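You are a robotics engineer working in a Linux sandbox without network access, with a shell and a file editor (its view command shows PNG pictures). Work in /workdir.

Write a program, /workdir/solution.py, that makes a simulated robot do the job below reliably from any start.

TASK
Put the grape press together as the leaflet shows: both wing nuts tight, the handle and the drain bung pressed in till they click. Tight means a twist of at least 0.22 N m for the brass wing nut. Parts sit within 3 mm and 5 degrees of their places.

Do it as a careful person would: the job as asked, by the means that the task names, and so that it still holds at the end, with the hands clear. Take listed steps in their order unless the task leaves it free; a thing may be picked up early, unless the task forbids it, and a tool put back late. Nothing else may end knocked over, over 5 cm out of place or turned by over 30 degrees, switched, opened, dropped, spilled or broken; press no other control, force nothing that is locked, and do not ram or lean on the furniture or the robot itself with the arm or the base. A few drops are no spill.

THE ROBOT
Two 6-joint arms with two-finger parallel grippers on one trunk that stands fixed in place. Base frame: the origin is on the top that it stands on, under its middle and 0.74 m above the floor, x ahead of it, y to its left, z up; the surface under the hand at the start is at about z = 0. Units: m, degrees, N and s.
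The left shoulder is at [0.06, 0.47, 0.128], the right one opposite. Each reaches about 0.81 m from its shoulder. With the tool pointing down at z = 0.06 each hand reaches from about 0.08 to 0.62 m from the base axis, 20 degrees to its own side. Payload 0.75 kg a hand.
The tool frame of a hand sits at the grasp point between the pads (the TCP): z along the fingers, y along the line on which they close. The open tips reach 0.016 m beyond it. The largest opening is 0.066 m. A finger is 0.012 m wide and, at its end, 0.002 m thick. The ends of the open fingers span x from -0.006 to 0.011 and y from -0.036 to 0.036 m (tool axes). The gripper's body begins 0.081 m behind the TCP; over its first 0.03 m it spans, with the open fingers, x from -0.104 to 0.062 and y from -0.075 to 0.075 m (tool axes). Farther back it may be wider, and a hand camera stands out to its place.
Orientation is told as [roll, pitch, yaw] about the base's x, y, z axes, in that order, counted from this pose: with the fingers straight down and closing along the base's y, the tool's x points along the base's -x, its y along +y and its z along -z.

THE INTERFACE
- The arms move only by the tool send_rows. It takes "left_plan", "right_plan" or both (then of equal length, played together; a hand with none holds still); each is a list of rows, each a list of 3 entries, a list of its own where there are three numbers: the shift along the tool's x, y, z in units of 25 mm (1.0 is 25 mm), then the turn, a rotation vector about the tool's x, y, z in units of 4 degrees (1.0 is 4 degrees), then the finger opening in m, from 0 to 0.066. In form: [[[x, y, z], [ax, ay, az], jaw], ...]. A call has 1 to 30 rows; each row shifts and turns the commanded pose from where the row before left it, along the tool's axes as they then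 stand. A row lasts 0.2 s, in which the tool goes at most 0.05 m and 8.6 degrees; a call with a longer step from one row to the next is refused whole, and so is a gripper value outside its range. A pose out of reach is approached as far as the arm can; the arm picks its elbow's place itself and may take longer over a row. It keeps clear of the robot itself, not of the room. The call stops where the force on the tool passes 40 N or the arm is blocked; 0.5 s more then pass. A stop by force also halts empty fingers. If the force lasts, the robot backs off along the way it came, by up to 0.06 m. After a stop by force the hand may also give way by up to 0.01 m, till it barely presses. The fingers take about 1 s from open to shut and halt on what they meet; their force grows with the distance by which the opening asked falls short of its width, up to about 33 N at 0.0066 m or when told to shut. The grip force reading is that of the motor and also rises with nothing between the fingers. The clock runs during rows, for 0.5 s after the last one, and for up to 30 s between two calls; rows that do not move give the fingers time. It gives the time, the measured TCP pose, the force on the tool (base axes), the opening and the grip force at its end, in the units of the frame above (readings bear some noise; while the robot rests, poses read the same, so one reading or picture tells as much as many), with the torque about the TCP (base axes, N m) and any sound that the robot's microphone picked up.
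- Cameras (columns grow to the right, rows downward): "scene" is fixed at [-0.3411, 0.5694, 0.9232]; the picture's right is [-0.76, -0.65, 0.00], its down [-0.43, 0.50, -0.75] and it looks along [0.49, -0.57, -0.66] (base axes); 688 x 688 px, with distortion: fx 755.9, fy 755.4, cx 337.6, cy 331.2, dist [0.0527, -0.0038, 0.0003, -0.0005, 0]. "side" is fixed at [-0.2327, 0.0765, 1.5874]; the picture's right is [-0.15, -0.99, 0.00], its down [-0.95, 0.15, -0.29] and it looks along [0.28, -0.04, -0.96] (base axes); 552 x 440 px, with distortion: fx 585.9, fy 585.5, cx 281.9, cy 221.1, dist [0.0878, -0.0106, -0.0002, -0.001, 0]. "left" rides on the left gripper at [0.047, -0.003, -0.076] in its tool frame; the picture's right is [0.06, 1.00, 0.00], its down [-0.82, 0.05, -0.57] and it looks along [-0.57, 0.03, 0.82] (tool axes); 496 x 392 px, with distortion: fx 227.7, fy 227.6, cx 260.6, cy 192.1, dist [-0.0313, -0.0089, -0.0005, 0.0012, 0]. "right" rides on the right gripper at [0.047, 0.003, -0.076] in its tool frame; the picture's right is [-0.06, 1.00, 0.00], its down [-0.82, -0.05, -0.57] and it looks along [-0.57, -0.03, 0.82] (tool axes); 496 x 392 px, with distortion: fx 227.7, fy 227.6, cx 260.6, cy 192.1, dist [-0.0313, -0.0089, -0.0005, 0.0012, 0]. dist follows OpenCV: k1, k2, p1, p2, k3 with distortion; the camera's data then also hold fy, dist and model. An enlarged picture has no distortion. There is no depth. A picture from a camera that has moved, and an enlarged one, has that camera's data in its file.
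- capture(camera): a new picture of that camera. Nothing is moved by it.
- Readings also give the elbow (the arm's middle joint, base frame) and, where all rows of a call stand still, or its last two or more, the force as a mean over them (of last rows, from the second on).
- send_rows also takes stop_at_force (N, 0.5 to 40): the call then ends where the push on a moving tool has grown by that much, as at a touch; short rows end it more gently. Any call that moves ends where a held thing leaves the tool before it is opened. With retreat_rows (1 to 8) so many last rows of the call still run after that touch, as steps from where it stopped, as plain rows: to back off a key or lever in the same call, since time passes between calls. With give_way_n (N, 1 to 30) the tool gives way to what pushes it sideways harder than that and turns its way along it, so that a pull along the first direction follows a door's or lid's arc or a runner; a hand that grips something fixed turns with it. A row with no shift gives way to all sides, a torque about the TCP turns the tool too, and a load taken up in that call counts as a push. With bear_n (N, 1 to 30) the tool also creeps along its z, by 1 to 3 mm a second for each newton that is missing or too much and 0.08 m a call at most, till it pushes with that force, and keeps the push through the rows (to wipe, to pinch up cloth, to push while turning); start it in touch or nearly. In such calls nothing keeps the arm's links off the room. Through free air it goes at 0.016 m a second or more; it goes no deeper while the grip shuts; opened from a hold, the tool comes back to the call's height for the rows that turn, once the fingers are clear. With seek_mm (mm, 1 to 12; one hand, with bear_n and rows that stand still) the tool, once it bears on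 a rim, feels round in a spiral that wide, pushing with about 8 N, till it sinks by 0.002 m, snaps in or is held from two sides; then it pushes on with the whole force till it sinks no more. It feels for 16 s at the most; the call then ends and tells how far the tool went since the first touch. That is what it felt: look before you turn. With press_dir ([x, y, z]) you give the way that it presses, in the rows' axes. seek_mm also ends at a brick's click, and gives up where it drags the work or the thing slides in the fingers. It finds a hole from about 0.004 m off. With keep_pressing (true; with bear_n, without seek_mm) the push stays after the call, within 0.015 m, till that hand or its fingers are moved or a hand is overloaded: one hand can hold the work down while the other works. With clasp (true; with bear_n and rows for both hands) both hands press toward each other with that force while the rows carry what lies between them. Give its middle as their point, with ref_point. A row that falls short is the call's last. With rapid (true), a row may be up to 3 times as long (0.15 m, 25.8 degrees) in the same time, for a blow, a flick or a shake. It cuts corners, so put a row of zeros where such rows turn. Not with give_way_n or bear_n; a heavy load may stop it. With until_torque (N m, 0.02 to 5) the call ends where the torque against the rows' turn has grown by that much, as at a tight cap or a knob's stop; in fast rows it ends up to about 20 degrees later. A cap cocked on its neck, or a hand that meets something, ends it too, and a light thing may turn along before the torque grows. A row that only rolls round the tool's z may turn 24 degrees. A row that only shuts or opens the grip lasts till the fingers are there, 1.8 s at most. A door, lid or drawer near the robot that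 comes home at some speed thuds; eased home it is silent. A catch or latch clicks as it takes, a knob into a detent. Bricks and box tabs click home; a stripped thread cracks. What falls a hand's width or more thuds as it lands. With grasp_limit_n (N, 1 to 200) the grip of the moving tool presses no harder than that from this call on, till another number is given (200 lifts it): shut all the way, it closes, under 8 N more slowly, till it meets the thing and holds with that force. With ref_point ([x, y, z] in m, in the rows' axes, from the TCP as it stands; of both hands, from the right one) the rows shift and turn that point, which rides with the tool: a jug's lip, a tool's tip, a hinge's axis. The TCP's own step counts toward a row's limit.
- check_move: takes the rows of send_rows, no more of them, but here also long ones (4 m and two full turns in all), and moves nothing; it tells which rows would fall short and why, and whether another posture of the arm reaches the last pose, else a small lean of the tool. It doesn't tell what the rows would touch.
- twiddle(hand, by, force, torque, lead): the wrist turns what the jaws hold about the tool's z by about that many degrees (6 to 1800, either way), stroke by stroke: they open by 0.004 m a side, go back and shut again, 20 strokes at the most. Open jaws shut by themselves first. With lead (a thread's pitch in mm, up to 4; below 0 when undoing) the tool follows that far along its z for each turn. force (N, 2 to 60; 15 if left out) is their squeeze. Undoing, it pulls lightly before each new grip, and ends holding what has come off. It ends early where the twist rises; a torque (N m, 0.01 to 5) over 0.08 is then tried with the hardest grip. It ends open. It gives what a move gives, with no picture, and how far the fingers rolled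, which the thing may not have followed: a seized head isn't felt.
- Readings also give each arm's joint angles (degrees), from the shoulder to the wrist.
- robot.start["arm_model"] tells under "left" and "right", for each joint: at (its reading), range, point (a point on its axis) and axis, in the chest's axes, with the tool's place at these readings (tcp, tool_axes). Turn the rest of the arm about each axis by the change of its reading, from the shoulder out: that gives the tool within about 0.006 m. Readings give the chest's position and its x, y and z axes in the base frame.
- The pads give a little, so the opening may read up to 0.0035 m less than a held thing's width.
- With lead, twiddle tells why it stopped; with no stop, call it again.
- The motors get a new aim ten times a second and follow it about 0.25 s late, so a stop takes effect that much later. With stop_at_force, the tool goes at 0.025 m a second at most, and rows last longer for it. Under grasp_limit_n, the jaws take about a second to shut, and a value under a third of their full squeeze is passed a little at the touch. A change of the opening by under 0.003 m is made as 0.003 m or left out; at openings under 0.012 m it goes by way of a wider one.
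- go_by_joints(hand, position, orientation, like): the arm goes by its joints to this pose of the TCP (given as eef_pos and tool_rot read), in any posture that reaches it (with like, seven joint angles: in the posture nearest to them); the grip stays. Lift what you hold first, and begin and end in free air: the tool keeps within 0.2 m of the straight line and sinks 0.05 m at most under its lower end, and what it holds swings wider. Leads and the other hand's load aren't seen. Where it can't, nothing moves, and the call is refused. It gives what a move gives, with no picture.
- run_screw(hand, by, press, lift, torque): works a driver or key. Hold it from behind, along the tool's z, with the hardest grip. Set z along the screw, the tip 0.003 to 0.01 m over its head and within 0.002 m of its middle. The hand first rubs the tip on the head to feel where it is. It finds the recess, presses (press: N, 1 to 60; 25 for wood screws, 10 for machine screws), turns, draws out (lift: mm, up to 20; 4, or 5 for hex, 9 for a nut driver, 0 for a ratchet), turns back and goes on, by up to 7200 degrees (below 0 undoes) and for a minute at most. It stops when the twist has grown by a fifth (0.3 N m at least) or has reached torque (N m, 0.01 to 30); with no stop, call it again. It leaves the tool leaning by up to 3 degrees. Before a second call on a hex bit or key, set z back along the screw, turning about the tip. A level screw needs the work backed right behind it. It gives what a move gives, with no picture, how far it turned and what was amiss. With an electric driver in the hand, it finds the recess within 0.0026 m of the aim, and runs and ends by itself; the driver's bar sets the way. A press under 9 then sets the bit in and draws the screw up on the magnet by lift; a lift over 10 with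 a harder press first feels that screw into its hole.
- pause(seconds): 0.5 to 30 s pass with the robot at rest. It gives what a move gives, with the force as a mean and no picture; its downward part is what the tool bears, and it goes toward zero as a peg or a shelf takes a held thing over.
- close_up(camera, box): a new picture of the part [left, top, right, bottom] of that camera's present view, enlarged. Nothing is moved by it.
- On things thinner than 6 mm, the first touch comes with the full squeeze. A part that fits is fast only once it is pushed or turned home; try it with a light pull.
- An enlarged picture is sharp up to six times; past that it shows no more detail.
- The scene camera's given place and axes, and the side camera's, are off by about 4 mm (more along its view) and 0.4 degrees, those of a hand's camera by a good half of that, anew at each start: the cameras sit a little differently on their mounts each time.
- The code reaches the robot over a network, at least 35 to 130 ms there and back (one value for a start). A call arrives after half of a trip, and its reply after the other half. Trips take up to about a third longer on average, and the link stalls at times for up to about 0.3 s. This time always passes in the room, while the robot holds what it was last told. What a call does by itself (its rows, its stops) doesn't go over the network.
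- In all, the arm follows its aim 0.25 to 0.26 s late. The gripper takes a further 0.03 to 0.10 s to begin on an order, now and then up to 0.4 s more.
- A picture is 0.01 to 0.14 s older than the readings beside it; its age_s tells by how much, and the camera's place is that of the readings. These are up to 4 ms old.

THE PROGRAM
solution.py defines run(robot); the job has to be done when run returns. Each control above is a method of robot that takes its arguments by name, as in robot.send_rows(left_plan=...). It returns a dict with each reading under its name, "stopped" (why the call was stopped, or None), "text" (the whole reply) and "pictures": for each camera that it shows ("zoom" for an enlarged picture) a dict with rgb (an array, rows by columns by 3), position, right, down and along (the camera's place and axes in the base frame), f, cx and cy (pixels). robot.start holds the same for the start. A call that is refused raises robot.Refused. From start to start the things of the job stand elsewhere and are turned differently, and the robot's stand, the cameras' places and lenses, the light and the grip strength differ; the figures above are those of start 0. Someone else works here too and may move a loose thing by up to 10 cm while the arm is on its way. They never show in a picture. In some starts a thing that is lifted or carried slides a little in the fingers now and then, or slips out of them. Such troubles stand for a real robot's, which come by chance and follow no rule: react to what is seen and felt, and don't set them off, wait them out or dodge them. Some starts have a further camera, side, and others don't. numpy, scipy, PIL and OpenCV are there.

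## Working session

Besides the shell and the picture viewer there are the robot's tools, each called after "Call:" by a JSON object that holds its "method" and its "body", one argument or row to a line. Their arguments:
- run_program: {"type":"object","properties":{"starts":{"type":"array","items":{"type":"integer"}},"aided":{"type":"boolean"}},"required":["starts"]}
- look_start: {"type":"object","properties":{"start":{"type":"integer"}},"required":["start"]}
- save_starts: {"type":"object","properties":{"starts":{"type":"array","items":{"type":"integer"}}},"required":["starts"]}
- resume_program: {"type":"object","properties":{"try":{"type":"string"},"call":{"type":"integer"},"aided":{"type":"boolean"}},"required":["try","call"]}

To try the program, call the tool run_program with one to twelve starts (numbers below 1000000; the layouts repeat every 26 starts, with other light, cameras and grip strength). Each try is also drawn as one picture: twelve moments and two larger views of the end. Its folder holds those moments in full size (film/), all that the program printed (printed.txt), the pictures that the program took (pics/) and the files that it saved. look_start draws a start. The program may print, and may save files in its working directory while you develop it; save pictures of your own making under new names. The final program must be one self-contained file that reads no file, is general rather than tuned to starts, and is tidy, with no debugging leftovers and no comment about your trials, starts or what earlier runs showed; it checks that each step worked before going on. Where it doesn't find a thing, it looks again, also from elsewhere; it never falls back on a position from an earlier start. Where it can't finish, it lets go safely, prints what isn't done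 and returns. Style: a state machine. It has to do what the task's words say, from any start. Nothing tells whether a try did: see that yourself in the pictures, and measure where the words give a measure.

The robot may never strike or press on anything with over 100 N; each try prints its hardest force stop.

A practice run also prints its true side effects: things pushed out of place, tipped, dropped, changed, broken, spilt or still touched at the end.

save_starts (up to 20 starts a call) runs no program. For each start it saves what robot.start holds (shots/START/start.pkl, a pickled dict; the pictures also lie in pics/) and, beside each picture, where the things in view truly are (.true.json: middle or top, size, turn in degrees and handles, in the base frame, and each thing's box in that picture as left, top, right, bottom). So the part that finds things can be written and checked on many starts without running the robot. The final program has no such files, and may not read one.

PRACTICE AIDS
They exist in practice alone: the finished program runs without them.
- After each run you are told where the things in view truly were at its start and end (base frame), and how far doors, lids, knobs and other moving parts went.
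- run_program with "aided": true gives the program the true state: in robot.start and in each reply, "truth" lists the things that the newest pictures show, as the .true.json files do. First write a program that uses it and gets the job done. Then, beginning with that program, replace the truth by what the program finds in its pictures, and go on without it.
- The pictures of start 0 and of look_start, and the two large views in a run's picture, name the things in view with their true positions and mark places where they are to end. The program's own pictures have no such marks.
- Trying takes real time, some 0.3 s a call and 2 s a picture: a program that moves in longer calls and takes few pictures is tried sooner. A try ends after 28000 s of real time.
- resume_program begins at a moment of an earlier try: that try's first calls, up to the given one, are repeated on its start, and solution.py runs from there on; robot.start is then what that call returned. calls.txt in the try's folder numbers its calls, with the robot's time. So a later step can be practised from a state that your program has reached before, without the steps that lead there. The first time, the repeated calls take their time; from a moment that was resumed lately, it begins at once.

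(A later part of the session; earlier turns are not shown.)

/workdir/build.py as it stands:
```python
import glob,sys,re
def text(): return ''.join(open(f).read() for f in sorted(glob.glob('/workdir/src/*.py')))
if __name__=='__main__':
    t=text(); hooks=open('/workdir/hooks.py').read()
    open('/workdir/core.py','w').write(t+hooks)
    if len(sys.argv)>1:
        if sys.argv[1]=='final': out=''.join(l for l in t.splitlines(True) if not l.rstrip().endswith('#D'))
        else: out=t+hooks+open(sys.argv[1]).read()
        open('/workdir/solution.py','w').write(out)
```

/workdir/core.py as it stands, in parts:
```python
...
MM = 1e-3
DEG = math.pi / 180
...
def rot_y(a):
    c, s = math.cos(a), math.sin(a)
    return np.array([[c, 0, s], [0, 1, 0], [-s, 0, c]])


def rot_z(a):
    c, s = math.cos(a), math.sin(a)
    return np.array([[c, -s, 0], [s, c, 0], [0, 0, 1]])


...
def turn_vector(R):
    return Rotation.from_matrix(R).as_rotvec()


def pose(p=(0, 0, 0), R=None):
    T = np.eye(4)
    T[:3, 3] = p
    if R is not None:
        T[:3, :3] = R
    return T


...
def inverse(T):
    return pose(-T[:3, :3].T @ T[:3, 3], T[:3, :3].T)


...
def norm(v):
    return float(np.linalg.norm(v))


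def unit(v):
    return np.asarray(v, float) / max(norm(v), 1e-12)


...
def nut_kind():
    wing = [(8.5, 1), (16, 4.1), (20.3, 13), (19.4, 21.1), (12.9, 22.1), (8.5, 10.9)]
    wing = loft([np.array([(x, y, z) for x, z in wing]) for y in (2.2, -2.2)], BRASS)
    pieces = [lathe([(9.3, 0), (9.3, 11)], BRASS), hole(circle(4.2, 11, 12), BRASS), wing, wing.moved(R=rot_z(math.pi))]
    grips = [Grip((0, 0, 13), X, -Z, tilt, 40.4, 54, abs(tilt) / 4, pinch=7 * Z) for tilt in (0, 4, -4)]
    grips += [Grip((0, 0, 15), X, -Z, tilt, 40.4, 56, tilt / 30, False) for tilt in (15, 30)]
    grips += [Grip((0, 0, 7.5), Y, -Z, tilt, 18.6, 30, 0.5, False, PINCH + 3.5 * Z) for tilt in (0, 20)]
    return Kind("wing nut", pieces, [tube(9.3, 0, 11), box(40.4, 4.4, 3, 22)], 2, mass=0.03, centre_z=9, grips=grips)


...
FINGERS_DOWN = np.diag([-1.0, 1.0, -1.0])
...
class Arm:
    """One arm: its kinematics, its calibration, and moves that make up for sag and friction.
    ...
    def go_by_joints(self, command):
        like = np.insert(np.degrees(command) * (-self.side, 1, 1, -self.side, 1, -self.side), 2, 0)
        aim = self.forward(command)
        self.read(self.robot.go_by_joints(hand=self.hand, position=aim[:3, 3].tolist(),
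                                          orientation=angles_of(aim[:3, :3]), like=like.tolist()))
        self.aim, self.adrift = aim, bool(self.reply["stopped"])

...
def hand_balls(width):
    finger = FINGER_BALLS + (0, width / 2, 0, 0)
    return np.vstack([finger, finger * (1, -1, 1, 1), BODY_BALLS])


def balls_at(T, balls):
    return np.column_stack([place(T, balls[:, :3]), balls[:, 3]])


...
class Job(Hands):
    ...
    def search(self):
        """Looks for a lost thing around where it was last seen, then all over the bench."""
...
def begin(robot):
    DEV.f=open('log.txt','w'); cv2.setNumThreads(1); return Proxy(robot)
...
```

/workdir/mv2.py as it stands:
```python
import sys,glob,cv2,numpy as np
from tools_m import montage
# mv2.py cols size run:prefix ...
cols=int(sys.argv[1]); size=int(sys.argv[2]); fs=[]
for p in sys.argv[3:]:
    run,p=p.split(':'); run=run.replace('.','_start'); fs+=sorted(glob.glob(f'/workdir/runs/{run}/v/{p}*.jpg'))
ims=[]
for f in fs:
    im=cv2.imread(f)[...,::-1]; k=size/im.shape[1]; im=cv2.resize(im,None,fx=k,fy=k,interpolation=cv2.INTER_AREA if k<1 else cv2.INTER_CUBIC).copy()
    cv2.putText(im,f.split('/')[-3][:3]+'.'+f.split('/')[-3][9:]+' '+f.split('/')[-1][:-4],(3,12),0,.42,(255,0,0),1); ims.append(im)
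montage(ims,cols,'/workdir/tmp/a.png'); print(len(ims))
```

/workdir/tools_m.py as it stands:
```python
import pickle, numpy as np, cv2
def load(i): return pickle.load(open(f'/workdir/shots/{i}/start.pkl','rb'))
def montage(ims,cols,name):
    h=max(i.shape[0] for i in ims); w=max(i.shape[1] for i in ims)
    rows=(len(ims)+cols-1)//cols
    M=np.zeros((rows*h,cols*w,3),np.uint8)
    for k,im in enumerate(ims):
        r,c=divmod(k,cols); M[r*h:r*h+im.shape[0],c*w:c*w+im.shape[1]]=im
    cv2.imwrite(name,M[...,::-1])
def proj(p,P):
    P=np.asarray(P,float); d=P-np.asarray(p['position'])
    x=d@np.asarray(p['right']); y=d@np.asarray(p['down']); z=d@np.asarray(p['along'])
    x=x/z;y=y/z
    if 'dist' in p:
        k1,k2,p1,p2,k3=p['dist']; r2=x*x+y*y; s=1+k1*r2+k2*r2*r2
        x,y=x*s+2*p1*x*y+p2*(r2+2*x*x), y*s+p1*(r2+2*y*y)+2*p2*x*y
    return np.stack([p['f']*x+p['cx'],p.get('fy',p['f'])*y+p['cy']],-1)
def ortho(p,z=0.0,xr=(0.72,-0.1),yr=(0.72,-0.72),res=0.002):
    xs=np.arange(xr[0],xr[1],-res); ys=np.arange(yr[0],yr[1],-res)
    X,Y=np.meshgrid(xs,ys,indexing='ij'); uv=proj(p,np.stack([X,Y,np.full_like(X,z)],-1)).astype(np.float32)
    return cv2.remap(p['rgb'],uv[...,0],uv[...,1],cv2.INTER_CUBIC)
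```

```bash
cd /workdir; for s in 52 53 57 58 61 64 68 56; do echo "=== $s"; ./lg 044_start$s 110 | awk '/== .* wing nut/{f=1} /rolled|== handle|search/{f=0} f' | grep -v -E 'refit|shut|snap' | awk '/hold/{if(h==$1)next; h=$1} {print}' | sed -e 's/wing nut//' -e 's/^[0-9]* [0-9]* //' | head -26 | tr '\n' ';' | cut -c1-1250; echo; done
```

```text
=== 52
== relay  right grip 4 1.60 [ 0.21 -0.57 -0.  ] [ 0.34 -0.54  0.  ];at [-0.6 -0.1 -0.2|0.1 0.3 -0.0] q [ -5.04  -4.02 146.1  -28.91  60.82 143.87];hold  [0.2 -0.3 0.2|0.1 -0.6 0.0] 0.53 545 w 39.60;hold  [0.1 -0.1 0.1|0.2 0.6 0.1] 0.77 542 w 39.60;down 2.66;share [('r', 0, np.float64(5.9)), ('r', 0, np.float64(0.1))];== left  right grip 1 5.88 [ 0.1  -0.26  0.  ] [ 0.3  -0.01  0.18];at [-0.6 0.4 0.1|0.2 0.0 0.3] q [  74.81  -10.63  145.96    6.56   46.43 -116.25];hold  [-0.2 -0.3 0.6|0.3 -0.4 -0.2] 0.57 518 w 39.60;base [-0.5 0.0 0.1|-0.0 -0.0 0.0] 0.19 6;over [1.0 -0.3 6.4|-0.2 -0.1 -0.0];gate [0.3 -0.9 0.7|0.5 -0.4 -0.0];hold  [0.1 -0.0 -0.0|0.1 0.2 0.1] 0.58 518 w 39.60;sway [1.2 -0.2 -6.1|-0.6 0.3 0.0];hold  [-0.3 0.0 -0.2|-0.0 -1.5 0.1] 0.54 528 w 39.60;nut [1.2 -0.8 6.7|0.7 0.3 -0.0];== right  right grip 0 0.14 [ 0.34 -0.54  0.  ] [ 0.3  -0.2   0.18];at [-0.7 -0.8 -0.8|0.1 0.3 -0.0] q [-13.95   2.55 130.98  -0.49  46.72  76.19];hold  [0.4 -0.3 1.0|0.1 0.7 0.1] 0.67 507 w 39.60;base [0.1 -0.9 0.3|0.2 0.2 -0.2] 0.61 533;over [0.0 -0.4 10.8|0.1 -0.3 0.2];gate [0.4 -0.0 0.3|0.1 -0.3 0.1];hold  [-0.0 -0.0 -0.0|0.1 -0.1 0.2] 0.65 523 w 39.60;sway [0.4 1.1 -5.0|-0.2 0.5 0.2];hold  [-0.5 -0.0 0.0|-0.0 -1.7 -0.1] 0.65 518 w 39.60;nut

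=== 53
== relay  right grip 4 5.74 [ 0.03 -0.33 -0.  ] [ 0.1  -0.06  0.  ];at [-0.9 0.0 -0.1|0.2 0.4 -0.0] q [  90.6    -0.96  141.29    8.07   69.77 -171.09];hold  [0.4 -0.2 -0.0|-0.3 -0.5 -0.1] 0.58 543 w 39.50;hold  [-0.1 -0.0 0.1|0.3 -0.1 0.2] 0.81 544 w 39.50;down 5.19;share [('l', 0, np.float64(1.2)), ('r', 0, np.float64(0.3))];== left  left grip 2 1.20 [ 0.1  -0.06  0.  ] [0.3  0.1  0.18];at [-1.4 0.1 0.3|0.2 0.2 -0.1] q [-85.11  44.53  61.33  -2.43  77.49 -39.76];hold  [-1.1 1.3 0.3|-0.0 -0.0 0.1] 0.55 485 w 39.50;base [0.6 -0.4 -1.4|0.1 -0.4 0.2] 0.63 350;over [-0.3 0.6 8.0|0.2 0.0 0.0];gate [-0.5 -0.0 1.5|-0.7 -0.4 0.1];hold  [0.0 0.1 -0.0|-0.2 -0.0 -0.1] 0.54 494 w 39.50;sway [1.0 -0.1 -5.2|0.3 0.3 0.2];hold  [-0.1 0.0 -0.0|-0.1 -0.8 -0.1] 0.58 498 w 39.50;nut [-0.6 -0.8 6.6|0.2 -0.5 -0.0];== right  right grip 0 0.32 [ 0.14 -0.26  0.  ] [ 0.3  -0.09  0.18];at [0.7 -0.4 -0.9|-0.2 0.2 0.5] q [ 70.47  -8.18 143.51   0.08  44.69  43.89];hold  [-0.3 -0.1 -0.1|-0.4 -0.5 -0.4] 0.62 515 w 39.50;base [-0.1 0.1 0.6|-0.2 -0.0 -0.0] 0.60 500;over [-0.1 -0.2 10.3|-0.1 -0.0 0.1];gate [0.3 0.1 -3.7|-0.0 -0.2 -0.3];hold  [0.0 0.0 -0.1|0.0 0.2 0.2] 0.71 514 w 39.50;nut [-0.1 -0.1 7.3|0.4 0.3 -0.0];

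=== 57
== left  right grip 1 5.86 [ 0.28 -0.53  0.  ] [ 0.29 -0.01  0.18];at [-1.8 0.1 0.2|0.0 -0.0 -0.2] q [ -19.02   -6.36  141.57    2.75   48.96 -155.44];hold  [0.1 0.5 0.9|0.4 -0.5 0.1] 0.71 527 w 39.50;base [0.7 -0.2 -0.1|0.0 0.1 -0.0] 0.13 10;over [-0.9 3.0 10.9|0.3 -0.1 0.0];gate [-0.0 2.3 0.1|0.5 -0.3 -0.1];hold  [1.9 0.2 -0.8|-0.9 8.7 0.1] 0.72 548 w 39.50;sway [-1.9 2.9 -11.5|-1.2 0.8 0.3];hold  [1.9 -0.3 -6.4|1.3 0.4 1.7] 0.66 542 w 37.00;== right  right grip 0 0.10 [ 0.35 -0.47 -0.  ] [ 0.29 -0.19  0.18];at [-4.3 1.2 -0.9|-0.1 0.4 0.2] q [ -0.82   1.43 132.19   0.45  46.55 -62.98];hold  [0.4 0.6 0.6|-0.0 -0.0 -0.2] 0.68 512 w 39.50;base [0.3 -0.0 0.3|-0.2 -0.1 0.0] 0.65 544;over [-0.2 0.0 9.9|-0.1 0.1 -0.1];gate [-0.4 -0.3 -3.9|-0.1 0.1 -0.1];hold  [-0.0 0.0 -0.1|-0.1 -0.2 0.2] 0.69 514 w 39.50;nut [0.3 -0.4 7.3|0.4 -0.2 0.0];

=== 58
== relay  right grip 4 2.17 [ 0.35 -0.24 -0.  ] [ 0.37 -0.33  0.  ];at [0.8 0.7 -1.2|-0.0 0.1 0.1] q [  24.3    24.65  102.36   27.21   72.54 -134.69];hold  [0.1 -0.0 0.1|0.3 -0.0 -0.1] 0.61 522 w 39.40;hold  [-0.3 -0.1 0.5|0.1 -0.6 0.1] 0.78 521 w 39.40;down 2.95;share [('r', 0, np.float64(0.2)), ('r', 0, np.float64(0.2))];== left  right grip 0 0.24 [ 0.37 -0.33  0.  ] [ 0.3  -0.06  0.18];at [0.2 0.3 -0.8|-0.1 0.1 -0.0] q [ 24.38  10.51 119.75  -0.23  50.03 114.56];hold  [0.0 0.4 -1.5|-1.3 -0.5 -0.0] 0.53 516 w 37.80;base [-0.1 -0.0 -0.0|0.0 -0.0 -0.0] 0.01 13;over [0.4 0.3 9.5|-0.0 -0.1 0.2];gate [-0.5 -0.4 -4.6|-0.0 0.2 0.0];hold  [0.6 -0.0 -0.2|-0.0 1.9 -0.0] 0.56 502 w 37.80;nut [-0.9 -1.1 6.6|1.0 0.3 -0.0];== right  right grip 0 0.15 [ 0.3  -0.48 -0.  ] [ 0.29 -0.25  0.18];at [-0.1 0.1 0.4|0.1 -0.0 -0.0] q [ -3.88  -5.9  141.53   0.95  44.24 -21.88];hold  [-0.2 0.1 0.2|-0.3 0.1 -0.2] 0.69 523 w 39.40;base [0.3 -0.5 -0.2|0.4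 -0.2 -0.1] 0.59 531;over [-0.3 0.2 8.5|-0.2 0.1 -0.1];gate [-0.5 -0.2 -0.2|0.2 -0.3 0.0];hold  [0.0 -0.1 -0.1|0.4 -0.1 0.5] 0.64 519 w 39.40;sway [0.5 0.2 -4.1|-0.4 0.3 -0.6];hold  [-0.5 -0.0 -0.0|0.1 -2.2 -0.1] 0.63 514 w 39.40;nut [0.1 -1.5 5.8|0.5 0.1 -0.0];

=== 61
== relay  right grip 6 6.12 [ 0.11 -0.01  0.  ] [0.13 0.   0.  ];at [-0.6 1.1 -0.3|0.1 -0.1 0.0] q [  75.47   30.78   88.37   21.66   66.08 -110.73];hold  [-1.0 0.2 0.0|-0.1 -0.5 0.4] 0.67 327 w 17.80;hold  [-0.2 -0.0 0.7|0.1 0.3 -0.1] 0.73 327 w 17.80;down 4.55;share [('l', 0, np.float64(0.1)), ('r', 0, np.float64(11.5))];== left  left grip 0 0.12 [0.13 0.   0.  ] [0.29 0.19 0.18];at [0.5 -0.6 1.8|0.0 -0.2 -0.2] q [ -81.52   31.18   84.93    0.17   63.8  -126.81];hold  [-1.2 -0.8 0.0|0.1 -0.5 -0.0] 0.66 512 w 39.50;base [-0.4 -0.0 0.6|-0.0 0.1 -0.0] 0.60 461;over [-0.0 0.0 8.8|-0.1 -0.0 0.0];gate [-0.3 -0.3 -4.2|0.1 0.1 -0.0];hold  [0.1 -0.1 -0.1|0.1 0.1 0.1] 0.64 519 w 39.50;nut [-0.5 0.1 7.0|-0.2 -0.3 0.0];== relay  right grip 3 0.68 [ 0.03 -0.28  0.  ] [0.13 0.   0.  ];at [-1.3 -0.0 -0.8|-0.2 0.1 -0.2] q [  93.14   -4.6   140.14    6.95   59.13 -160.39];hold  [-1.1 0.3 0.6|-0.1 -0.9 -0.2] 0.59 519 w 39.50;hold  [0.0 0.0 -0.1|-0.1 -0.1 -0.0] 0.54 532 w 39.50;down 4.54;share [('l', 0, np.float64(6.0))];== right  left grip 2 6.03 [0.13 0.   0.  ] [0.29 0.01 0.18];at [-0.3 0.8 -0.6|0.3 0.1 0.1] q [ -79.94   30.34   87.03   -3.76   60.57 -123.16];SETBACK take right  the fingers missed the wing nut ['grasp'];share [('l', 0, np.float

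=== 64
== relay  right grip 5 20.00 [ 0.1  -0.34  0.  ] [ 0.1  -0.15  0.  ];?? send_rows ["right hand out of reach, approached as far as the arm can: row 2 (row 2: the arm would;SETBACK take left  out of reach ['grasp', 'line', 'follow'];share [('r', 0, 99), ('r', 0, 0.1)];== relay  right grip 5 23.59 [ 0.1  -0.34  0.  ] [ 0.1  -0.15  0.  ];?? send_rows ["right hand out of reach, approached as far as the arm can: row 3 (row 3: the arm would;SETBACK take left  out of reach ['grasp', 'line', 'follow'];share [('r', 0, 99), ('r', 0, 0.1)];== relay  right grip 5 26.53 [ 0.1  -0.34  0.  ] [ 0.1  -0.15  0.  ];?? send_rows ["right hand out of reach, approached as far as the arm can: row 3 (row 3: the arm would;SETBACK take left  out of reach ['grasp', 'line', 'follow'];share [('r', 0, 99), ('r', 0, 0.1)];== relay  right grip 5 29.56 [ 0.1  -0.34  0.  ] [ 0.1  -0.15  0.  ];?? send_rows ["right hand out of reach, approached as far as the arm can: row 3 (row 3: the arm would;SETBACK take left  out of reach ['grasp', 'line', 'follow'];share [('r', 0, 99), ('r', 0, 0.1)];== relay  right grip 5 32.33 [ 0.1  -0.34  0.  ] [ 0.1  -0.15  0.  ];?? send_rows ["right hand out of reach, approached as far as the arm can: row 3 (row 3: the arm would;SETBACK tak

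=== 68
== relay  right grip 0 0.84 [ 0.26 -0.42  0.  ] [0.13 0.   0.  ];at [1.4 0.6 -0.2|-0.2 -0.3 -0.1] q [ 13.63 -12.76 148.33  -0.14  43.98  -1.66];hold  [-0.2 0.5 0.3|-0.1 -0.5 -0.0] 0.70 520 w 39.40;hold  [-0.1 0.0 0.1|0.1 0.0 0.1] 0.71 516 w 39.40;down 4.56;share [('l', 0, 0.1), ('r', 0, np.float64(9.9))];== left  left grip 0 0.09 [0.13 0.   0.  ] [0.3  0.19 0.18];at [0.0 0.7 -0.7|0.2 0.0 0.0] q [-81.83  31.35  85.44   0.42  63.42 -82.33];hold  [1.0 0.1 -0.6|-0.2 -0.2 0.1] 0.66 529 w 39.40;base [-0.1 -0.1 0.1|-0.1 -0.1 0.2] 0.64 455;over [0.1 0.7 9.8|0.1 0.0 0.1];gate [-0.2 -0.2 -4.4|0.2 0.1 -0.2];hold  [-0.5 -0.0 -0.1|0.1 -2.3 0.1] 0.61 516 w 39.40;nut [-0.1 0.4 6.6|-0.3 -0.4 0.0];== relay  right grip 0 0.15 [ 0.5  -0.31  0.  ] [0.13 0.   0.  ];at [-4.0 -2.2 -3.8|-0.5 0.9 0.1] q [ 19.97  29.17  89.75  -0.52  62.37 107.85];hold  [-1.1 0.4 0.4|0.3 -0.1 0.0] 0.70 513 w 39.40;hold  [0.0 0.1 -0.0|-0.2 0.0 -0.0] 0.70 521 w 39.40;down 4.48;share [('l', 0, np.float64(7.3))];== right  left grip 2 7.34 [0.13 0.   0.  ] [0.3  0.   0.18];at [0.1 -0.2 0.2|-0.1 0.2 -0.1] q [-79.98  31.87  84.45  -4.35  64.41 -78.24];hold  [0.8 0.0 -0.3|0.3 -0.2 0.1] 0.58 516 w 39.40;base [0.0 -0.7 -0.6|-0.1 -0.3 0.1] 0.59 422;over [-0.5 -0.6 7.5|-0.0 0.3 0.0];g

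=== 56
== relay  right grip 4 1.17 [ 0.36 -0.54 -0.  ] [ 0.1  -0.06  0.  ];at [1.2 1.0 -0.5|0.3 -0.0 -0.0] q [ -32.37   10.31  126.07   34.96   58.98 -130.08];hold  [-0.4 -0.1 0.3|0.1 -0.2 0.1] 0.82 550 w 39.70;hold  [-0.0 0.0 -0.0|0.0 -0.4 0.0] 0.83 548 w 39.70;down 6.49;share [('l', 0, np.float64(1.2)), ('r', 0, np.float64(0.1))];== left  left grip 2 1.19 [ 0.1  -0.06  0.  ] [0.29 0.09 0.18];at [-1.4 2.5 -2.1|0.3 -0.0 0.1] q [-84.88  43.52  63.41  -2.32  76.22 -39.17];hold  [-1.2 1.4 -0.3|-0.4 -0.3 -0.5] 0.58 491 w 39.40;base [0.1 -0.6 -1.1|0.3 -0.2 0.1] 0.74 311;over [0.1 -1.0 10.7|-0.1 -0.2 -0.0];gate [0.1 -1.1 2.1|-0.8 -0.5 -0.0];hold  [-0.1 -0.0 0.0|-0.0 -0.0 0.0] 0.59 499 w 39.40;sway [-1.4 -0.4 1.0|-0.1 0.2 -0.1];hold  [-0.2 0.4 -0.9|-1.7 -1.3 0.1] 0.55 504 w 39.40;sway [-1.5 -1.2 -6.1|0.5 0.6 -0.3];hold  [-1.7 1.7 -2.5|-2.0 -5.4 0.6] 0.30 461 w 37.00;sway [0.5 -1.6 -8.2|0.6 0.4 -0.3];hold  [0.3 -0.2 -4.1|0.2 -2.8 0.7] 0.41 330 w 35.40;== right  right grip 0 0.12 [ 0.09 -0.16  0.  ] [ 0.3  -0.09  0.18];at [0.5 1.7 -0.1|-0.1 -0.1 -0.0] q [ 85.33   6.33 125.03   0.19  48.45  56.09];hold  [0.1 -0.0 0.1|-0.1 -0.1 0.1] 0.63 525 w 39.70;base [-0.4 -0.3 0.4|0.0 -0.0 -0.1] 0.62 518;over [-0.4 0.8 10.6|0.1 -0.2 0.0];gate [-0.8 0.7 0.5|0.4
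```

```bash
cd /workdir; grep -h '??' runs/044_start64/log.txt runs/044_start56/log.txt runs/044_start61/log.txt runs/044_start58/log.txt runs/044_start68/log.txt | sed 's/^[0-9]* [0-9]* //' | sed 's/[0-9.]\+/N/g' | sort | uniq -c | sort -rn | head -8 | cut -c1-330; grep -h '??' runs/044_start64/log.txt | head -2 | cut -c1-330; cat src/h_cell.py; ./lg 044_start61 170 | awk '$1>=895 && $1<=916'
```

```text
     26 ?? send_rows ["right hand out of reach, approached as far as the arm can: row N (row N: the arm would meet the robot's body; short by N m and N degrees)"]
      3 ?? send_rows ['the right forearm leant on something, up to N N']
      1 ?? send_rows ['right hand out of reach, approached as far as the arm can: row N (row N: joint N at its end (N is at the shoulder); short by N m and N degrees)']
      1 ?? send_rows ["right hand out of reach, approached as far as the arm can: row N (row N: the arm can't take that pose from this posture; short by N m and N degrees)"]
884 1637 ?? send_rows ["right hand out of reach, approached as far as the arm can: row 2 (row 2: the arm would meet the robot's body; short by 0.004 m and 0.0 degrees)"]
892 1646 ?? send_rows ["right hand out of reach, approached as far as the arm can: row 3 (row 3: the arm would meet the robot's body; short by 0.008 m and 0.0 degrees)"]

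# ---------------------------------------------------------------- the work cell

STAND = [tube(54, 0, 90), tube(36, 0, 700)] + [tube(r, 0, z, at=(60, y)) for y in (470, -470)
                                                for r, z in ((106, 22), (78, 90), (62, 180))]
GUARDED = [tube(r, 0, z, at=(60, y)) for y in (470, -470) for r, z in ((125, 60), (110, 180))] + [tube(60, 0, 700)]
UNSEEN = [box(2000, 2000, 0, 195), box(400, 2000, 0, 265, at=(690, 0))]
SURVEY_SPOTS = np.array([(x, side * y) for side in (1, -1) for x, y in
                         ((0.2, 0.64), (0.43, 0.56), (0.22, 0.36), (0.44, 0.3), (0.1, 0.16), (0.36, 0.06))])


class Cell:
    """Both arms, their cameras, and what they have seen of the bench."""

    def __init__(self, robot):
        self.robot = robot
        self.arms = [Arm(robot, hand) for hand in HANDS]
        self.fixed_cameras = [name for name in robot.start["pictures"] if name not in HANDS]
        self.calibration, self.pictures, self.things, self.lost = None, [], [], []

    def home(self, arm):
        return np.array([-8 * arm.side, -22, 88, 0, 105, -8 * arm.side]) * DEG

    def view(self, picture, blockers=()):
        arm = picture.arm
        if arm is None:
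            return View(picture, picture.camera, blockers)
        tool = arm.forward(picture.reading + arm.offsets)
        return View(picture, tool @ arm.mount, arm.fingers(tool, picture.width) + list(blockers))

    def fixed_photo(self, name):
        return Picture(self.robot.capture(camera=name)["pictures"][name])

    def go_high(self, arm, q):
        path = free_path(arm, arm.q, q, hand_balls(OPEN), self.solids() + UNSEEN)
        if path is not None:
            arm.follow(path)
        return path is not None

    def high_viewpoints(self, arm, target, distances, **options):
        found = viewpoints(arm, target, distances, **options)
        clear = path_gaps(arm, found, hand_balls(OPEN), self.solids() + UNSEEN, 0.04)
        return [q for q, gap in zip(found, clear) if gap > 0.03]

    def rise(self):
        for arm in self.arms:
            for top in (0.29, 0.26, 0.23):
                path = arm.straight(arm.q, raised(arm.tool, max(0.005, top - arm.tool[2, 3])))
                if path is not None:
                    arm.follow(path, learn=False)
                    break
            arm.read_mount()

    def hover(self, arm, target):
        """Takes the hand high above a point, so that its camera looks down on it; tells whether it got there."""
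        def cost(q):
            ray = unit(target - arm.camera(q - arm.offsets)[:3, 3])
            return travel_time(arm, arm.q, q) + 6 * (1 + ray[2])
        return any(self.go_high(arm, q) for q in sorted(self.high_viewpoints(arm, target, (0.36, 0.42), aside=-22 * DEG), key=cost))

    def survey(self, targets):
        """Pictures of places on the bench, each by the nearer arm, and those of the fixed cameras."""
        for arm in self.arms:
            for x, y in targets:
                if (y >= 0) == (arm.side > 0) and self.hover(arm, np.array([x, y, 0])):
                    self.pictures.append(arm.photo())
            self.go_high(arm, self.home(arm))
        self.pictures += [self.fixed_photo(name) for name in self.fixed_cameras]

    def find_base(self):
        views = [self.view(picture) for picture in self.pictures]
        fits = []
        for group in [views] + [[view] for view in views]:
            for score, T in Survey(group).places(BASE, np.eye(4), 1):
                if score > 0.35:
                    fits += [(find_pose(BASE.mesh, T, spread((10, 10, 6), (2, 2, 5)), [view]), view) for view in group[:1]]
        fit, view = max(fits, key=lambda pair: pair[0].share * min(1, pair[0].count / 250)
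                        + 0.2 * (pair[1].picture.arm is None))
        self.calibration = Calibration(self.arms, flat_pose(*fit.T[:2, 3], yaw_of(fit.T)))
        for arm in self.arms:
            self.calibration.add_fingers(arm, [picture for picture in self.pictures if picture.arm is arm])
        return fit

    def sight_base(self, picture, blockers=(), least=0.42):
        """Fits the base in a hand camera's picture and, if it shows well, improves the calibration."""
        calibration = self.calibration
        doubt = calibration.doubt(picture.arm, picture.reading)
        wide = np.trace(doubt[:3, :3]) > (5 * MM) ** 2
        fit = find_pose(BASE.mesh, calibration.base, doubt + spread(1.5, 0.5), [self.view(picture, blockers)],
                        tries=4 if wide else 1, samples=5000 if wide else 300)
        good = fit.share > least and fit.count > 150
        if good:
            calibration.add(picture.arm, picture.reading, fit)
        return fit if good else None

    def calibrate(self, arm, wanted=7):
        calibration, seen = self.calibration, 0
        options = self.high_viewpoints(arm, calibration.base[:3, 3] + UP * 0.03, (0.3, 0.34))
        noise = np.linalg.inv(spread((0.3, 0.3, 0.8), 0.25))

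        def worth(q):
            gain = np.linalg.slogdet(np.eye(6) + noise @ calibration.doubt(arm, q - arm.offsets))[1]
            time = travel_time(arm, arm.q, q)
            return (gain if seen else 0) - 0.35 * time - 0.05 * time ** 2
        while options and seen < wanted:
            q = options.pop(int(np.argmax([worth(q) for q in options])))
            if arm.allows(q) and self.go_high(arm, q):
                self.pictures.append(arm.photo())
                seen += self.sight_base(self.pictures[-1]) is not None
        return seen

    def find_things(self):
        survey = Survey([self.view(picture) for picture in self.pictures])
        self.base = Thing(BASE, self.calibration.base)
        self.things = [self.base]
        survey.explain(BASE.mesh, self.base.T)
        for kind in (LEAFLET, FULL_RACK, FULL_RACK, BEAM, FOLLOWER, HOOP, TOP, CRADLE, HANDLE, BLOCK, NUT, NUT, BUNG):
            score, T = survey.find(kind)[0]
            LOG('find', kind.name, score)  #D
            if score > (0.2 if kind.grips else 0.3):
                survey.explain(kind.mesh, T)
                self.things.append(Thing(RACK if kind is FULL_RACK else kind, T))
                if kind is FULL_RACK:
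                    self.things += [Thing(STAVE, T @ pose(np.r_[at, RACK_FLOOR_Z] * MM)) for at in POCKETS]
            elif kind.grips:
                self.lost.append((Thing(kind, np.eye(4)), None))
        self.pictures = []

    def all(self, kind):
        return [thing for thing in self.things if thing.kind is kind]

    def loose(self, kind):
        return [thing for thing in self.all(kind) if thing.seat is None]

    def solids(self, *without):
        return STAND + [solid for thing in self.things if thing not in without for solid in thing.solids()]

    def blockers(self, *without):
        return [(thing.kind.mesh, thing.T) for thing in self.things if thing not in without]
896 1656 rolled 180 twist 0.08 [ 1.4 -4.3  3.1] w 39.50 q3 50.15
899 1660 refit wing nut [0.3 0.2 -0.6|-0.3 -1.3 0.8] 0.61 639
899 1660 nut [0.9 0.3 0.5|-0.1 -0.6 -0.0]
903 1668 !! send_rows stopped in row 11 (left hand): the torque grew by the amount asked; cmd=meas [] [50.4, 86.9] 
904 1669 rolled 101 twist 0.05 [  7.4 -13.1   5.2] w 37.40 q3 50.43
906 1671 twists [0.4  0.47] 37.80
908 1672 refit wing nut [-0.3 -0.3 0.1|-0.3 -0.2 -0.4] 0.52 641 0.52 0.34 0.30 0.31 0.33 0.40 0.32 0.30 0.39
908 1672 tight 0.39 [0.6 0.1 0.6|-0.9 0.1 -0.0]
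909 1677 share [('l', 0, 99)]
909 1677 == relay handle left grip 17 0.51 [0.29 0.57 0.01] [0.43 0.54 0.  ]
910 1682 !! send_rows stopped in row 8 (left hand): the held thing left the tool; cmd=meas [] [46.7, 86.9] 
911 1682 SETBACK take handle stopped in row 8 (left hand): the held thing left the tool;  ['grasp', 'move', 'go']
915 1689 snap recover left [0.3  0.02 0.26] w 33.60
915 1689 share [('l', 0, 99)]
915 1689 == relay handle left grip 18 1.55 [0.29 0.57 0.01] [0.43 0.54 0.  ]
```

```bash
cd /workdir; ./lg 044_start64 150 | awk '$1>=422 && $1<=476' | grep -v -E 'snap|share' | head -30; ./py mv2.py 4 390 044.64:0431 044.64:0438 044.64:0470 044.64:047[6-9] 044.64:0468 044.64:0433; ls runs/044_start64/v | awk -F_ '$1>=422 && $1<=480' | grep jpg | tr '\n' ' '
```

```text
422 804 == relay eared hoop left grip 0 2.13 [0.4  0.12 0.  ] [0.4  0.09 0.  ]
424 811 refit eared hoop [3.0 1.6 0.5|0.0 -0.2 0.1] 0.33 700 0.33
426 815 at [0.1 1.0 -0.2|0.0 -0.0 -0.1] q [-45.1   18.77 105.52   0.17  55.59 -90.12]
428 818 shut [0.5 -0.3 0.7|-0.1 -0.1 -0.2] 42.00 32.90
430 820 hold eared hoop [0.5 1.2 5.5|-0.8 -0.3 0.2] 0.35 484 w 42.00
430 820 hold eared hoop [0.3 1.3 6.7|-1.5 -0.5 0.1] 0.36 489 w 42.00
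430 820 hold eared hoop [0.3 1.3 6.7|-1.5 -0.5 0.1] 0.36 486 w 42.00
430 820 hold eared hoop [0.7 1.0 4.5|-0.0 -0.2 0.4] 0.34 481 w 42.00
430 820 hold eared hoop [4.5 0.0 2.3|-2.6 7.9 -0.7] 0.21 484 w 42.00
430 820 hold eared hoop [-1.2 0.6 4.1|0.4 -5.0 -0.6] 0.24 468 w 42.00
430 820 hold eared hoop [2.8 -0.2 -3.1|-1.2 58.8 -0.5] 0.24 228 w 42.00
430 820 hold eared hoop [-1.7 1.0 2.3|-2.6 -23.7 0.2] 0.23 478 w 42.00
430 820 hold eared hoop [12.2 0.2 -9.9|-0.6 86.2 1.8] 0.17 457 w 42.00
430 820 hold eared hoop [-10.5 0.7 -3.6|-4.0 -58.2 0.9] 0.12 643 w 42.00
430 820 hold eared hoop [8.4 -0.5 -6.9|-0.8 83.5 -2.9] 0.16 460 w 42.00
430 820 hold eared hoop [-11.7 0.5 -4.4|-6.1 -97.3 1.2] 0.13 542 w 42.00
432 823 hold eared hoop [-1.8 1.5 6.6|-1.0 -10.0 0.0] 0.40 477 w 42.30
432 823 hold eared hoop [-3.4 0.0 0.7|3.9 -18.3 0.3] 0.35 421 w 42.30
432 823 aside 0.00 [0.28 0.45 0.  ]
433 823 hold eared hoop [-0.8 0.0 1.5|-0.5 -0.6 -0.1] 0.38 464 w 42.30
433 823 hold eared hoop [-1.4 0.1 1.4|-0.8 -2.3 -0.3] 0.37 458 w 42.30
434 828 !! send_rows stopped in row 7 (left hand): the held thing left the tool; cmd=meas [] [95.3, 87.8] 
435 828 SETBACK put_down eared hoop stopped in row 7 (left hand): the held thing left the tool;  ['go', 'travel', 'follow']
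456 853 search eared hoop [(0.43, array([0.44, 0.12, 0.01]), array([-0.,  0.,  1.]))] near [0.37 0.21 0.12]
458 856 refit eared hoop [-1.4 -0.3 0.4|0.0 -0.1 -0.0] 0.42 700 0.42
459 860 == relay eared hoop left grip 0 0.14 [0.44 0.12 0.  ] [0.4  0.09 0.  ]
461 866 refit eared hoop [1.8 0.4 0.5|0.1 -0.1 0.2] 0.36 700 0.36
463 870 at [-0.5 -1.4 -0.1|0.0 0.1 -0.2] q [-41.52  23.56  97.49   0.23  58.93 -81.17]
467 876 shut [0.5 -0.7 0.4|-0.0 -0.1 0.2] 42.00 32.70
469 878 hold eared hoop [-3.6 1.5 3.4|-2.0 -10.7 -1.0] 0.31 498 w 42.20
5
0422_snap_recover0.jpg 0422_snap_recover1.jpg 0424_refit_eared_hoop.jpg 0430_hold_eared_hoop.jpg 0432_hold_eared_hoop.jpg 0433_hold_eared_hoop.jpg 0438_snap_held0.jpg 0438_snap_held1.jpg 0442_snap_recover0.jpg 0442_snap_recover1.jpg 0458_refit_eared_hoop.jpg 0461_refit_eared_hoop.jpg 0469_hold_eared_hoop.jpg 0471_hold_eared_hoop.jpg 0472_hold_eared_hoop.jpg 0477_snap_held0.jpg 0477_snap_held1.jpg 
```

```bash
cd /workdir; ./py mv2.py 4 390 044.64:0424 044.64:0430 044.64:0432 044.64:0438_snap_held0 044.64:0461 044.64:0469 044.64:0472 044.64:0477_snap_held0; grep 'leant' -B3 runs/044_start*/log.txt | cut -c1-150 | head -20
```

```text
8
runs/044_start68/log.txt-1107 2023 !! send_rows stopped in row 5 (right hand): F 40 N ; cmd=meas [] [87.8, 111.4] 
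runs/044_start68/log.txt-1108 2024 sway [-1.8 4.2 21.9|1.5 -2.3 1.0]
runs/044_start68/log.txt-1109 2024 hold bung [-0.5 -0.3 -2.1|-0.2 5.1 -0.8] 0.59 244 w 16.50
runs/044_start68/log.txt:1110 2026 ?? send_rows ['the right forearm leant on something, up to 24 N']
runs/044_start68/log.txt-1110 2026 SETBACK insert bung no free path ['route']
runs/044_start68/log.txt:1111 2028 ?? send_rows ['the right forearm leant on something, up to 18 N']
runs/044_start68/log.txt-1113 2028 snap held right [0.2  0.09 0.07] w 16.50
runs/044_start68/log.txt:1114 2030 ?? send_rows ['the right forearm leant on something, up to 14 N']
```

View /workdir/tmp/a.png

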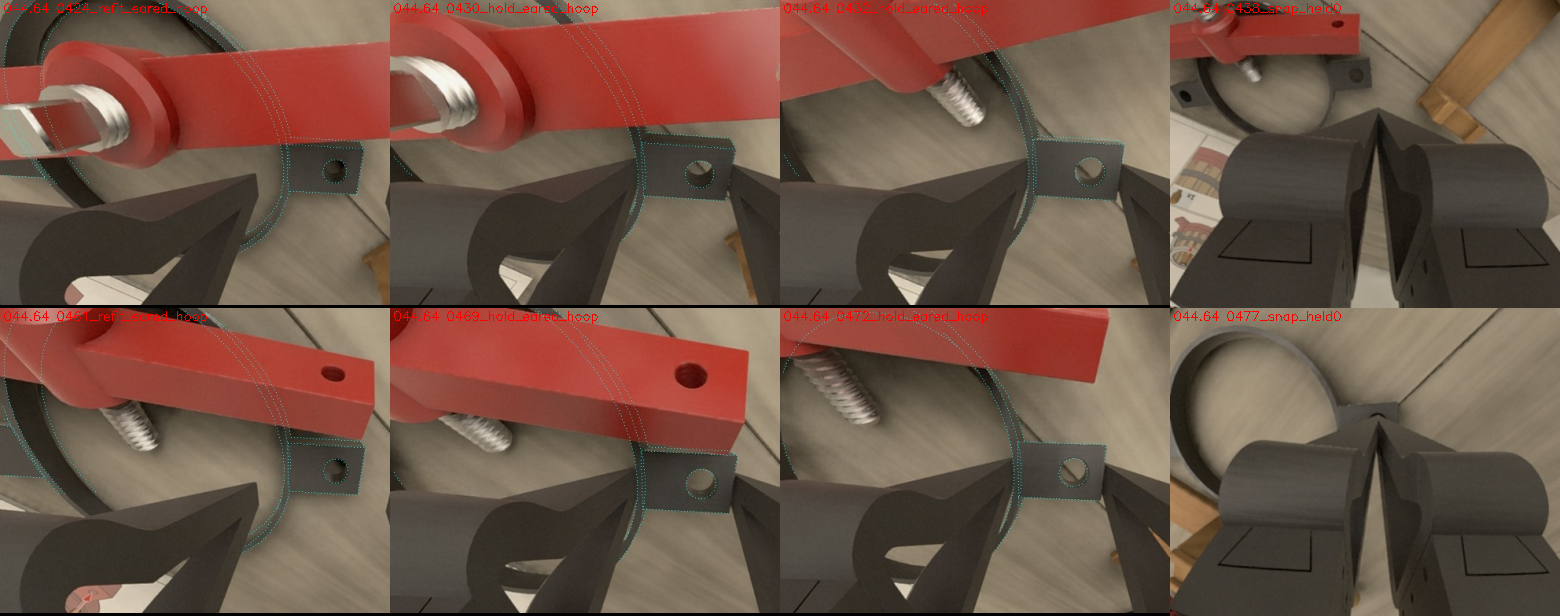

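```bash
cd /workdir
cp -r src tmp/src_ctx10
cat > x_probe.py <<'E'
def run(robot):
    robot=begin(robot); arm=Arm(robot,'right')
    q0=np.array([8,-22,88,0,105,8])*DEG
    arm.go_by_joints(q0); out=[]
    def row(a,b,jaw):
        s=inverse(a)@b
        return [(s[:3,3]/0.025).tolist(),(turn_vector(s[:3,:3])/(4*DEG)).tolist(),jaw]
    for az in (0,22.5,45,68):
      for z in (0.02,0.045,0.1):
        for lean in (0,15,30,45):
          for roll in (0,45,90,160):
            for jaw in (0.0,0.04) if az==45 else (0.03,):
                R=rot_z(az*DEG)@rot_y(lean*DEG)@FINGERS_DOWN@rot_z(roll*DEG)
                at=lambda r,z: pose(np.r_[arm.shoulder[:2]+r*np.array([math.cos(az*DEG),math.sin(az*DEG)]),z],R)
                P=[arm.aim,at(0.27,0.15)]+[at(r,z) for r in np.r_[0.25,np.arange(0.19,0.085,-0.004)]]
                try: t=robot.check_move(right_plan=[row(a,b,jaw) for a,b in zip(P,P[1:])])['text']
                except robot.Refused as e: t='REF '+str(e)
                out.append((az,z,lean,roll,jaw,P,t))
    pickle.dump((out,arm.shoulder),open('probe.pkl','wb')); print(out[0][-1][:300])
E
python3 build.py x_probe.py
```

```text
(no output)
```

Call:
{"method": "run_program", "body": {
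  "starts": [4]
}}

```text
start 4: the program ran to its end; ended at 17 s after 241 calls; force stops 0; side effects: none; picture: runs/045_start4/film.png
truly, at the start (base frame, m): oak stave middle [0.191, 0.203, 0.066], turned -94.0 degrees; oak stave middle [0.243, 0.199, 0.066], turned -94.0 degrees; oak stave middle [0.187, 0.157, 0.066], turned -94.0 degrees; oak stave middle [0.239, 0.153, 0.066], turned -94.0 degrees; oak stave middle [0.184, 0.111, 0.066], turned -94.0 degrees; oak stave middle [0.236, 0.107, 0.066], turned -94.0 degrees; oak stave middle [0.206, -0.203, 0.066], turned -92.0 degrees; oak stave middle [0.258, -0.205, 0.066], turned -92.0 degrees; oak stave middle [0.205, -0.249, 0.066], turned -92.0 degrees; oak stave middle [0.257, -0.251, 0.066], turned -92.0 degrees; oak stave middle [0.203, -0.295, 0.066], turned -92.0 degrees; oak stave middle [0.255, -0.297, 0.066], turned -92.0 degrees; black eared hoop middle [0.411, 0.115, 0.008], turned -82.0 degrees; tinned top hoop middle [0.398, -0.189, 0.01], turned -97.0 degrees; press follower middle [0.315, -0.401, 0.042], turned -87.0 degrees; red press beam middle [0.39, 0.488, 0.044], turned -154.0 degrees
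truly, at the end (base frame, m): oak stave middle [0.191, 0.203, 0.066], turned -94.0 degrees; oak stave middle [0.243, 0.199, 0.066], turned -94.0 degrees; oak stave middle [0.187, 0.157, 0.066], turned -94.0 degrees; oak stave middle [0.239, 0.153, 0.066], turned -94.0 degrees; oak stave middle [0.184, 0.111, 0.066], turned -94.0 degrees; oak stave middle [0.236, 0.107, 0.066], turned -94.0 degrees; oak stave middle [0.206, -0.203, 0.066], turned -92.0 degrees; oak stave middle [0.258, -0.205, 0.066], turned -92.0 degrees; oak stave middle [0.205, -0.249, 0.066], turned -92.0 degrees; oak stave middle [0.257, -0.251, 0.066], turned -92.0 degrees; oak stave middle [0.203, -0.295, 0.066], turned -92.0 degrees; oak stave middle [0.255, -0.297, 0.066], turned -92.0 degrees; black eared hoop middle [0.411, 0.115, 0.008], turned -82.0 degrees; tinned top hoop middle [0.398, -0.189, 0.01], turned -97.0 degrees; press follower middle [0.315, -0.401, 0.042], turned -87.0 degrees; red press beam middle [0.39, 0.488, 0.044], turned -154.0 degrees
right hand would fall short: row 17, 18, 19, 20, 21, 22, 23, 24, 25, 26, 27, 28, 29 (row 17: the arm would meet the robot's body; short by 0.004 m and 0.0 degrees; no clear posture reaches the last pose from here)
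```

```bash
cd /workdir; cat > tmp/g3.py <<'E'
from dev import *
import re
out,sh=pickle.load(open('/workdir/runs/045_start4/probe.pkl','rb'))
tab={}
for az,z,lean,roll,jaw,P,t in out:
    m=re.search(r'\(row (\d+): ([^;]*); short by ([\d.]+) m and ([\d.]+)',t)
    if not m: tab[az,z,jaw,lean,roll]='ok'; continue
    k=int(m[1]); r=norm(P[k][:2,3]-sh[:2])+float(m[3])
    tab[az,z,jaw,lean,roll]='%d%s'%(r*1e3,'' if 'body' in m[2] else '*'+m[2][:7].replace(' ',''))
for key in sorted({k[:3] for k in tab}):
    print(key,' | '.join(' '.join(tab[key+(l,r)] for r in (0,45,90,160)) for l in (0,15,30,45)))
print(set(re.search(r'\(row (\d+): ([^;]*);',o[-1])[2] for o in out if '(row' in o[-1]))
E
./py tmp/g3.py
```

```text
(0, 0.02, 0.03) 137 172 170 155 | 123 157 157 136 | 118 143 145 127 | 113 142 143 124
(0, 0.045, 0.03) 131 166 168 147 | 124 151 155 133 | 127 145 147 130 | 128 145 143 131
(0, 0.1, 0.03) 120 142 143 123 | 119 96 105 105 | 118 101 103 112 | 118 108 94 116
(22.5, 0.02, 0.03) 137 169 177 154 | 123 154 162 137 | 119 141 153 130 | 115 142 152 127
(22.5, 0.045, 0.03) 130 160 174 147 | 125 147 160 134 | 129 145 155 134 | 130 144 152 134
(22.5, 0.1, 0.03) 120 140 150 127 | 113 100 105 97 | 116 105 103 104 | 105 112 103 107
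(45, 0.02, 0.0) 137 176 176 154 | 123 162 163 129 | 119 148 153 121 | 114 148 152 118
(45, 0.02, 0.04) 137 176 176 154 | 123 162 163 129 | 119 148 153 121 | 114 148 152 118
(45, 0.045, 0.0) 129 169 173 139 | 125 155 161 126 | 129 150 155 126 | 130 150 153 127
(45, 0.045, 0.04) 129 169 173 139 | 125 155 161 126 | 129 150 155 126 | 130 150 153 127
(45, 0.1, 0.0) 120 147 151 118 | 113 96 104 107 | 115 97 102 114 | 96 105 104 117
(45, 0.1, 0.04) 120 147 151 118 | 113 96 104 107 | 115 97 102 114 | 96 105 104 117
(68, 0.02, 0.03) 135 170 169 154 | 122 155 155 129 | 116 143 145 120 | 112 142 143 116
(68, 0.045, 0.03) 128 165 166 142 | 122 150 153 127 | 125 145 145 122 | 126 144 143 123
(68, 0.1, 0.03) 117 139 140 116 | 115 95 105 118 | 113 95 102 113 | 111 100 93 114
{"the arm would meet the robot's body"}
```

```bash
cd /workdir; cat > tmp/g4.py <<'E'
from dev import *
import re
from scipy.optimize import least_squares, differential_evolution
out,sh=pickle.load(open('/workdir/runs/045_start4/probe.pkl','rb'))
D=[]
for az,z,lean,roll,jaw,P,t in out:
    m=re.search(r'\(row (\d+): ([^;]*); short by ([\d.]+) m and ([\d.]+)',t); k=int(m[1])
    if jaw==0 or (z==0.1 and lean>0): continue
    r=norm(P[k][:2,3]-sh[:2])+min(float(m[3]),0.004); T=P[k].copy(); T[:2,3]=sh[:2]+unit(T[:2,3]-sh[:2])*r; T[:2,3]-=sh[:2]
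    D.append((az,z,lean,roll,T,r))
def res(p,show=False):
    r1,h1,r2,m,w=p; B=hand_balls(w*MM); o=[]
    for az,z,lean,roll,T,r in D:
        b=balls_at(T,B)*1e3; rad=np.hypot(b[:,0],b[:,1])
        d=np.minimum(np.hypot(np.maximum(rad-r1,0),np.maximum(b[:,2]-h1,0)),np.hypot(np.maximum(rad-r2,0),np.maximum(b[:,2]-200,0)))-b[:,3]
        o.append(d.min()-m)
    return np.array(o)
best=None
for x0 in [(80,80,40,20,66),(90,60,40,10,66),(60,60,30,40,66),(100,80,50,2,80),(70,100,40,30,50)]:
    f=least_squares(res,x0,diff_step=1e-2); print(f.x,np.sqrt(np.mean(f.fun**2)))
    if best is None or f.cost<best.cost: best=f
for key in sorted({d[:2] for d in D}): print(key,np.round([e for d,e in zip(D,best.fun) if d[:2]==key]).astype(int))
E
./py tmp/g4.py
```

```text
[132.61  92.51  24.13  -1.39  71.38] 0.5507134618994529
[146.23  92.44  24.27  -1.54  45.18] 0.5557843686106022
[131.75  93.    24.12  -1.39  73.13] 0.5441367773669953
[143.93  92.7   24.25  -1.51  76.04] 0.559982740129079
[137.09  93.    24.56  -1.47  69.64] 0.538742092353962
(0, 0.02) [-1 -1 -1 -1 -1 -1 -1 -1 -1  0  0 -1  0  0  0  0]
(0, 0.045) [0 0 0 0 0 0 0 0 0 0 0 0 0 0 0 0]
(0, 0.1) [1 1 1 1]
(22.5, 0.02) [-1 -1 -1 -1 -1 -1  0 -1 -1  0  0 -1  0  0  0  0]
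(22.5, 0.045) [0 0 0 0 0 0 0 0 0 0 0 0 0 0 1 0]
(22.5, 0.1) [1 1 1 1]
(45, 0.02) [-1 -1 -1 -1 -1 -1  0 -1 -1  0  0 -1  0  0  0  0]
(45, 0.045) [0 0 0 0 0 0 0 0 0 0 0 0 0 1 1 0]
(45, 0.1) [1 1 1 0]
(68, 0.02) [-1 -1 -1 -1 -1 -1 -1 -1 -1  0  0 -1  0  0  0  0]
(68, 0.045) [0 0 0 0 0 0 0 0 0 0 0 0 0 0 0 0]
(68, 0.1) [ 1  1  1 -1]
```

```bash
cd /workdir; cat >> tmp/g4.py <<'E'
print('----')
def sd(rad,z,r,h):
    a,b=rad-r,z-h; return np.hypot(np.maximum(a,0),np.maximum(b,0))+np.minimum(np.maximum(a,b),0)
def pred(p):
    r1,h1,r2,m,w=p; B=hand_balls(w*MM); o=[]
    for az,z,lean,roll,T,r in D:
        b=balls_at(T,B)*1e3; u=unit(T[:2,3]); ds=np.arange(-40,41,4.)
        rad=np.linalg.norm(b[None,:,:2]+ds[:,None,None]*u,axis=2)
        d=(np.minimum(sd(rad,b[:,2],r1,h1),sd(rad,b[:,2],r2,200))-b[:,3]).min(1)-m
        o.append(np.interp(0,np.maximum.accumulate(d)+1e-6*ds,ds))
    return np.array(o)
best=None
for x0 in [(80,80,40,20,66),(90,60,40,15,66),(60,60,30,40,90),(100,90,50,5,80)]:
    f=least_squares(pred,x0,diff_step=2e-2,bounds=([0,0,0,0,40],[150,200,120,80,130]),max_nfev=15); print(f.x,np.sqrt(np.mean(f.fun**2)))
    if best is None or f.cost<best.cost: best=f
for key in sorted({d[:2] for d in D}): print(key,np.round([e for d,e in zip(D,best.fun) if d[:2]==key]).astype(int))
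E
sed -i 's/^for x0 in \[(80,80,40,20,66),(90,60,40,10,66).*/for x0 in [(80,80,40,20,66)]:/' tmp/g4.py; ./py tmp/g4.py | sed -n '/----/,$p'
```

```text
----
[107.43  82.63  21.96   3.87  69.38] 4.82455693062613
[108.23  83.01  21.02   3.04  69.36] 4.823237665329991
[97.54 76.65 11.37 14.11 69.82] 4.898900501247534
[110.87  89.4   28.28   0.    70.39] 4.914584318577954
(0, 0.02) [-2  3  1 -8  0 -1 -2 -2  3  3  5  2  9  1  6  4]
(0, 0.045) [ 2  1 -2 -4 -1  3  0 -4 -5 -1  5 -2 -6 -3  6 -1]
(0, 0.1) [-4 -1  6  0]
(22.5, 0.02) [-2  3 -3 -8  0  3 -6 -6  3  3 -3 -2  9  1 -5  3]
(22.5, 0.045) [ 2  6 -7 -4 -5  7 -7 -4 -9 -1 -3 -6 -7  1 -5 -5]
(22.5, 0.1) [-4  0 -2 -4]
(45, 0.02) [-2 -1 -6 -8  0 -5 -6  2  3 -1 -3  6  9 -3 -5 11]
(45, 0.045) [ 2 -3 -7  4 -5 -1 -7  4 -9 -5 -3  2 -7 -7 -6  3]
(45, 0.1) [-7 -5 -2  4]
(68, 0.02) [ 2  3  1 -8  0  3  2  2  4  3  9 10 10  1  6 12]
(68, 0.045) [ 6  5  1  0 -1  3  0  4 -5  3  5  6 -3  1  6  7]
(68, 0.1) [-4  3 10  5]
```

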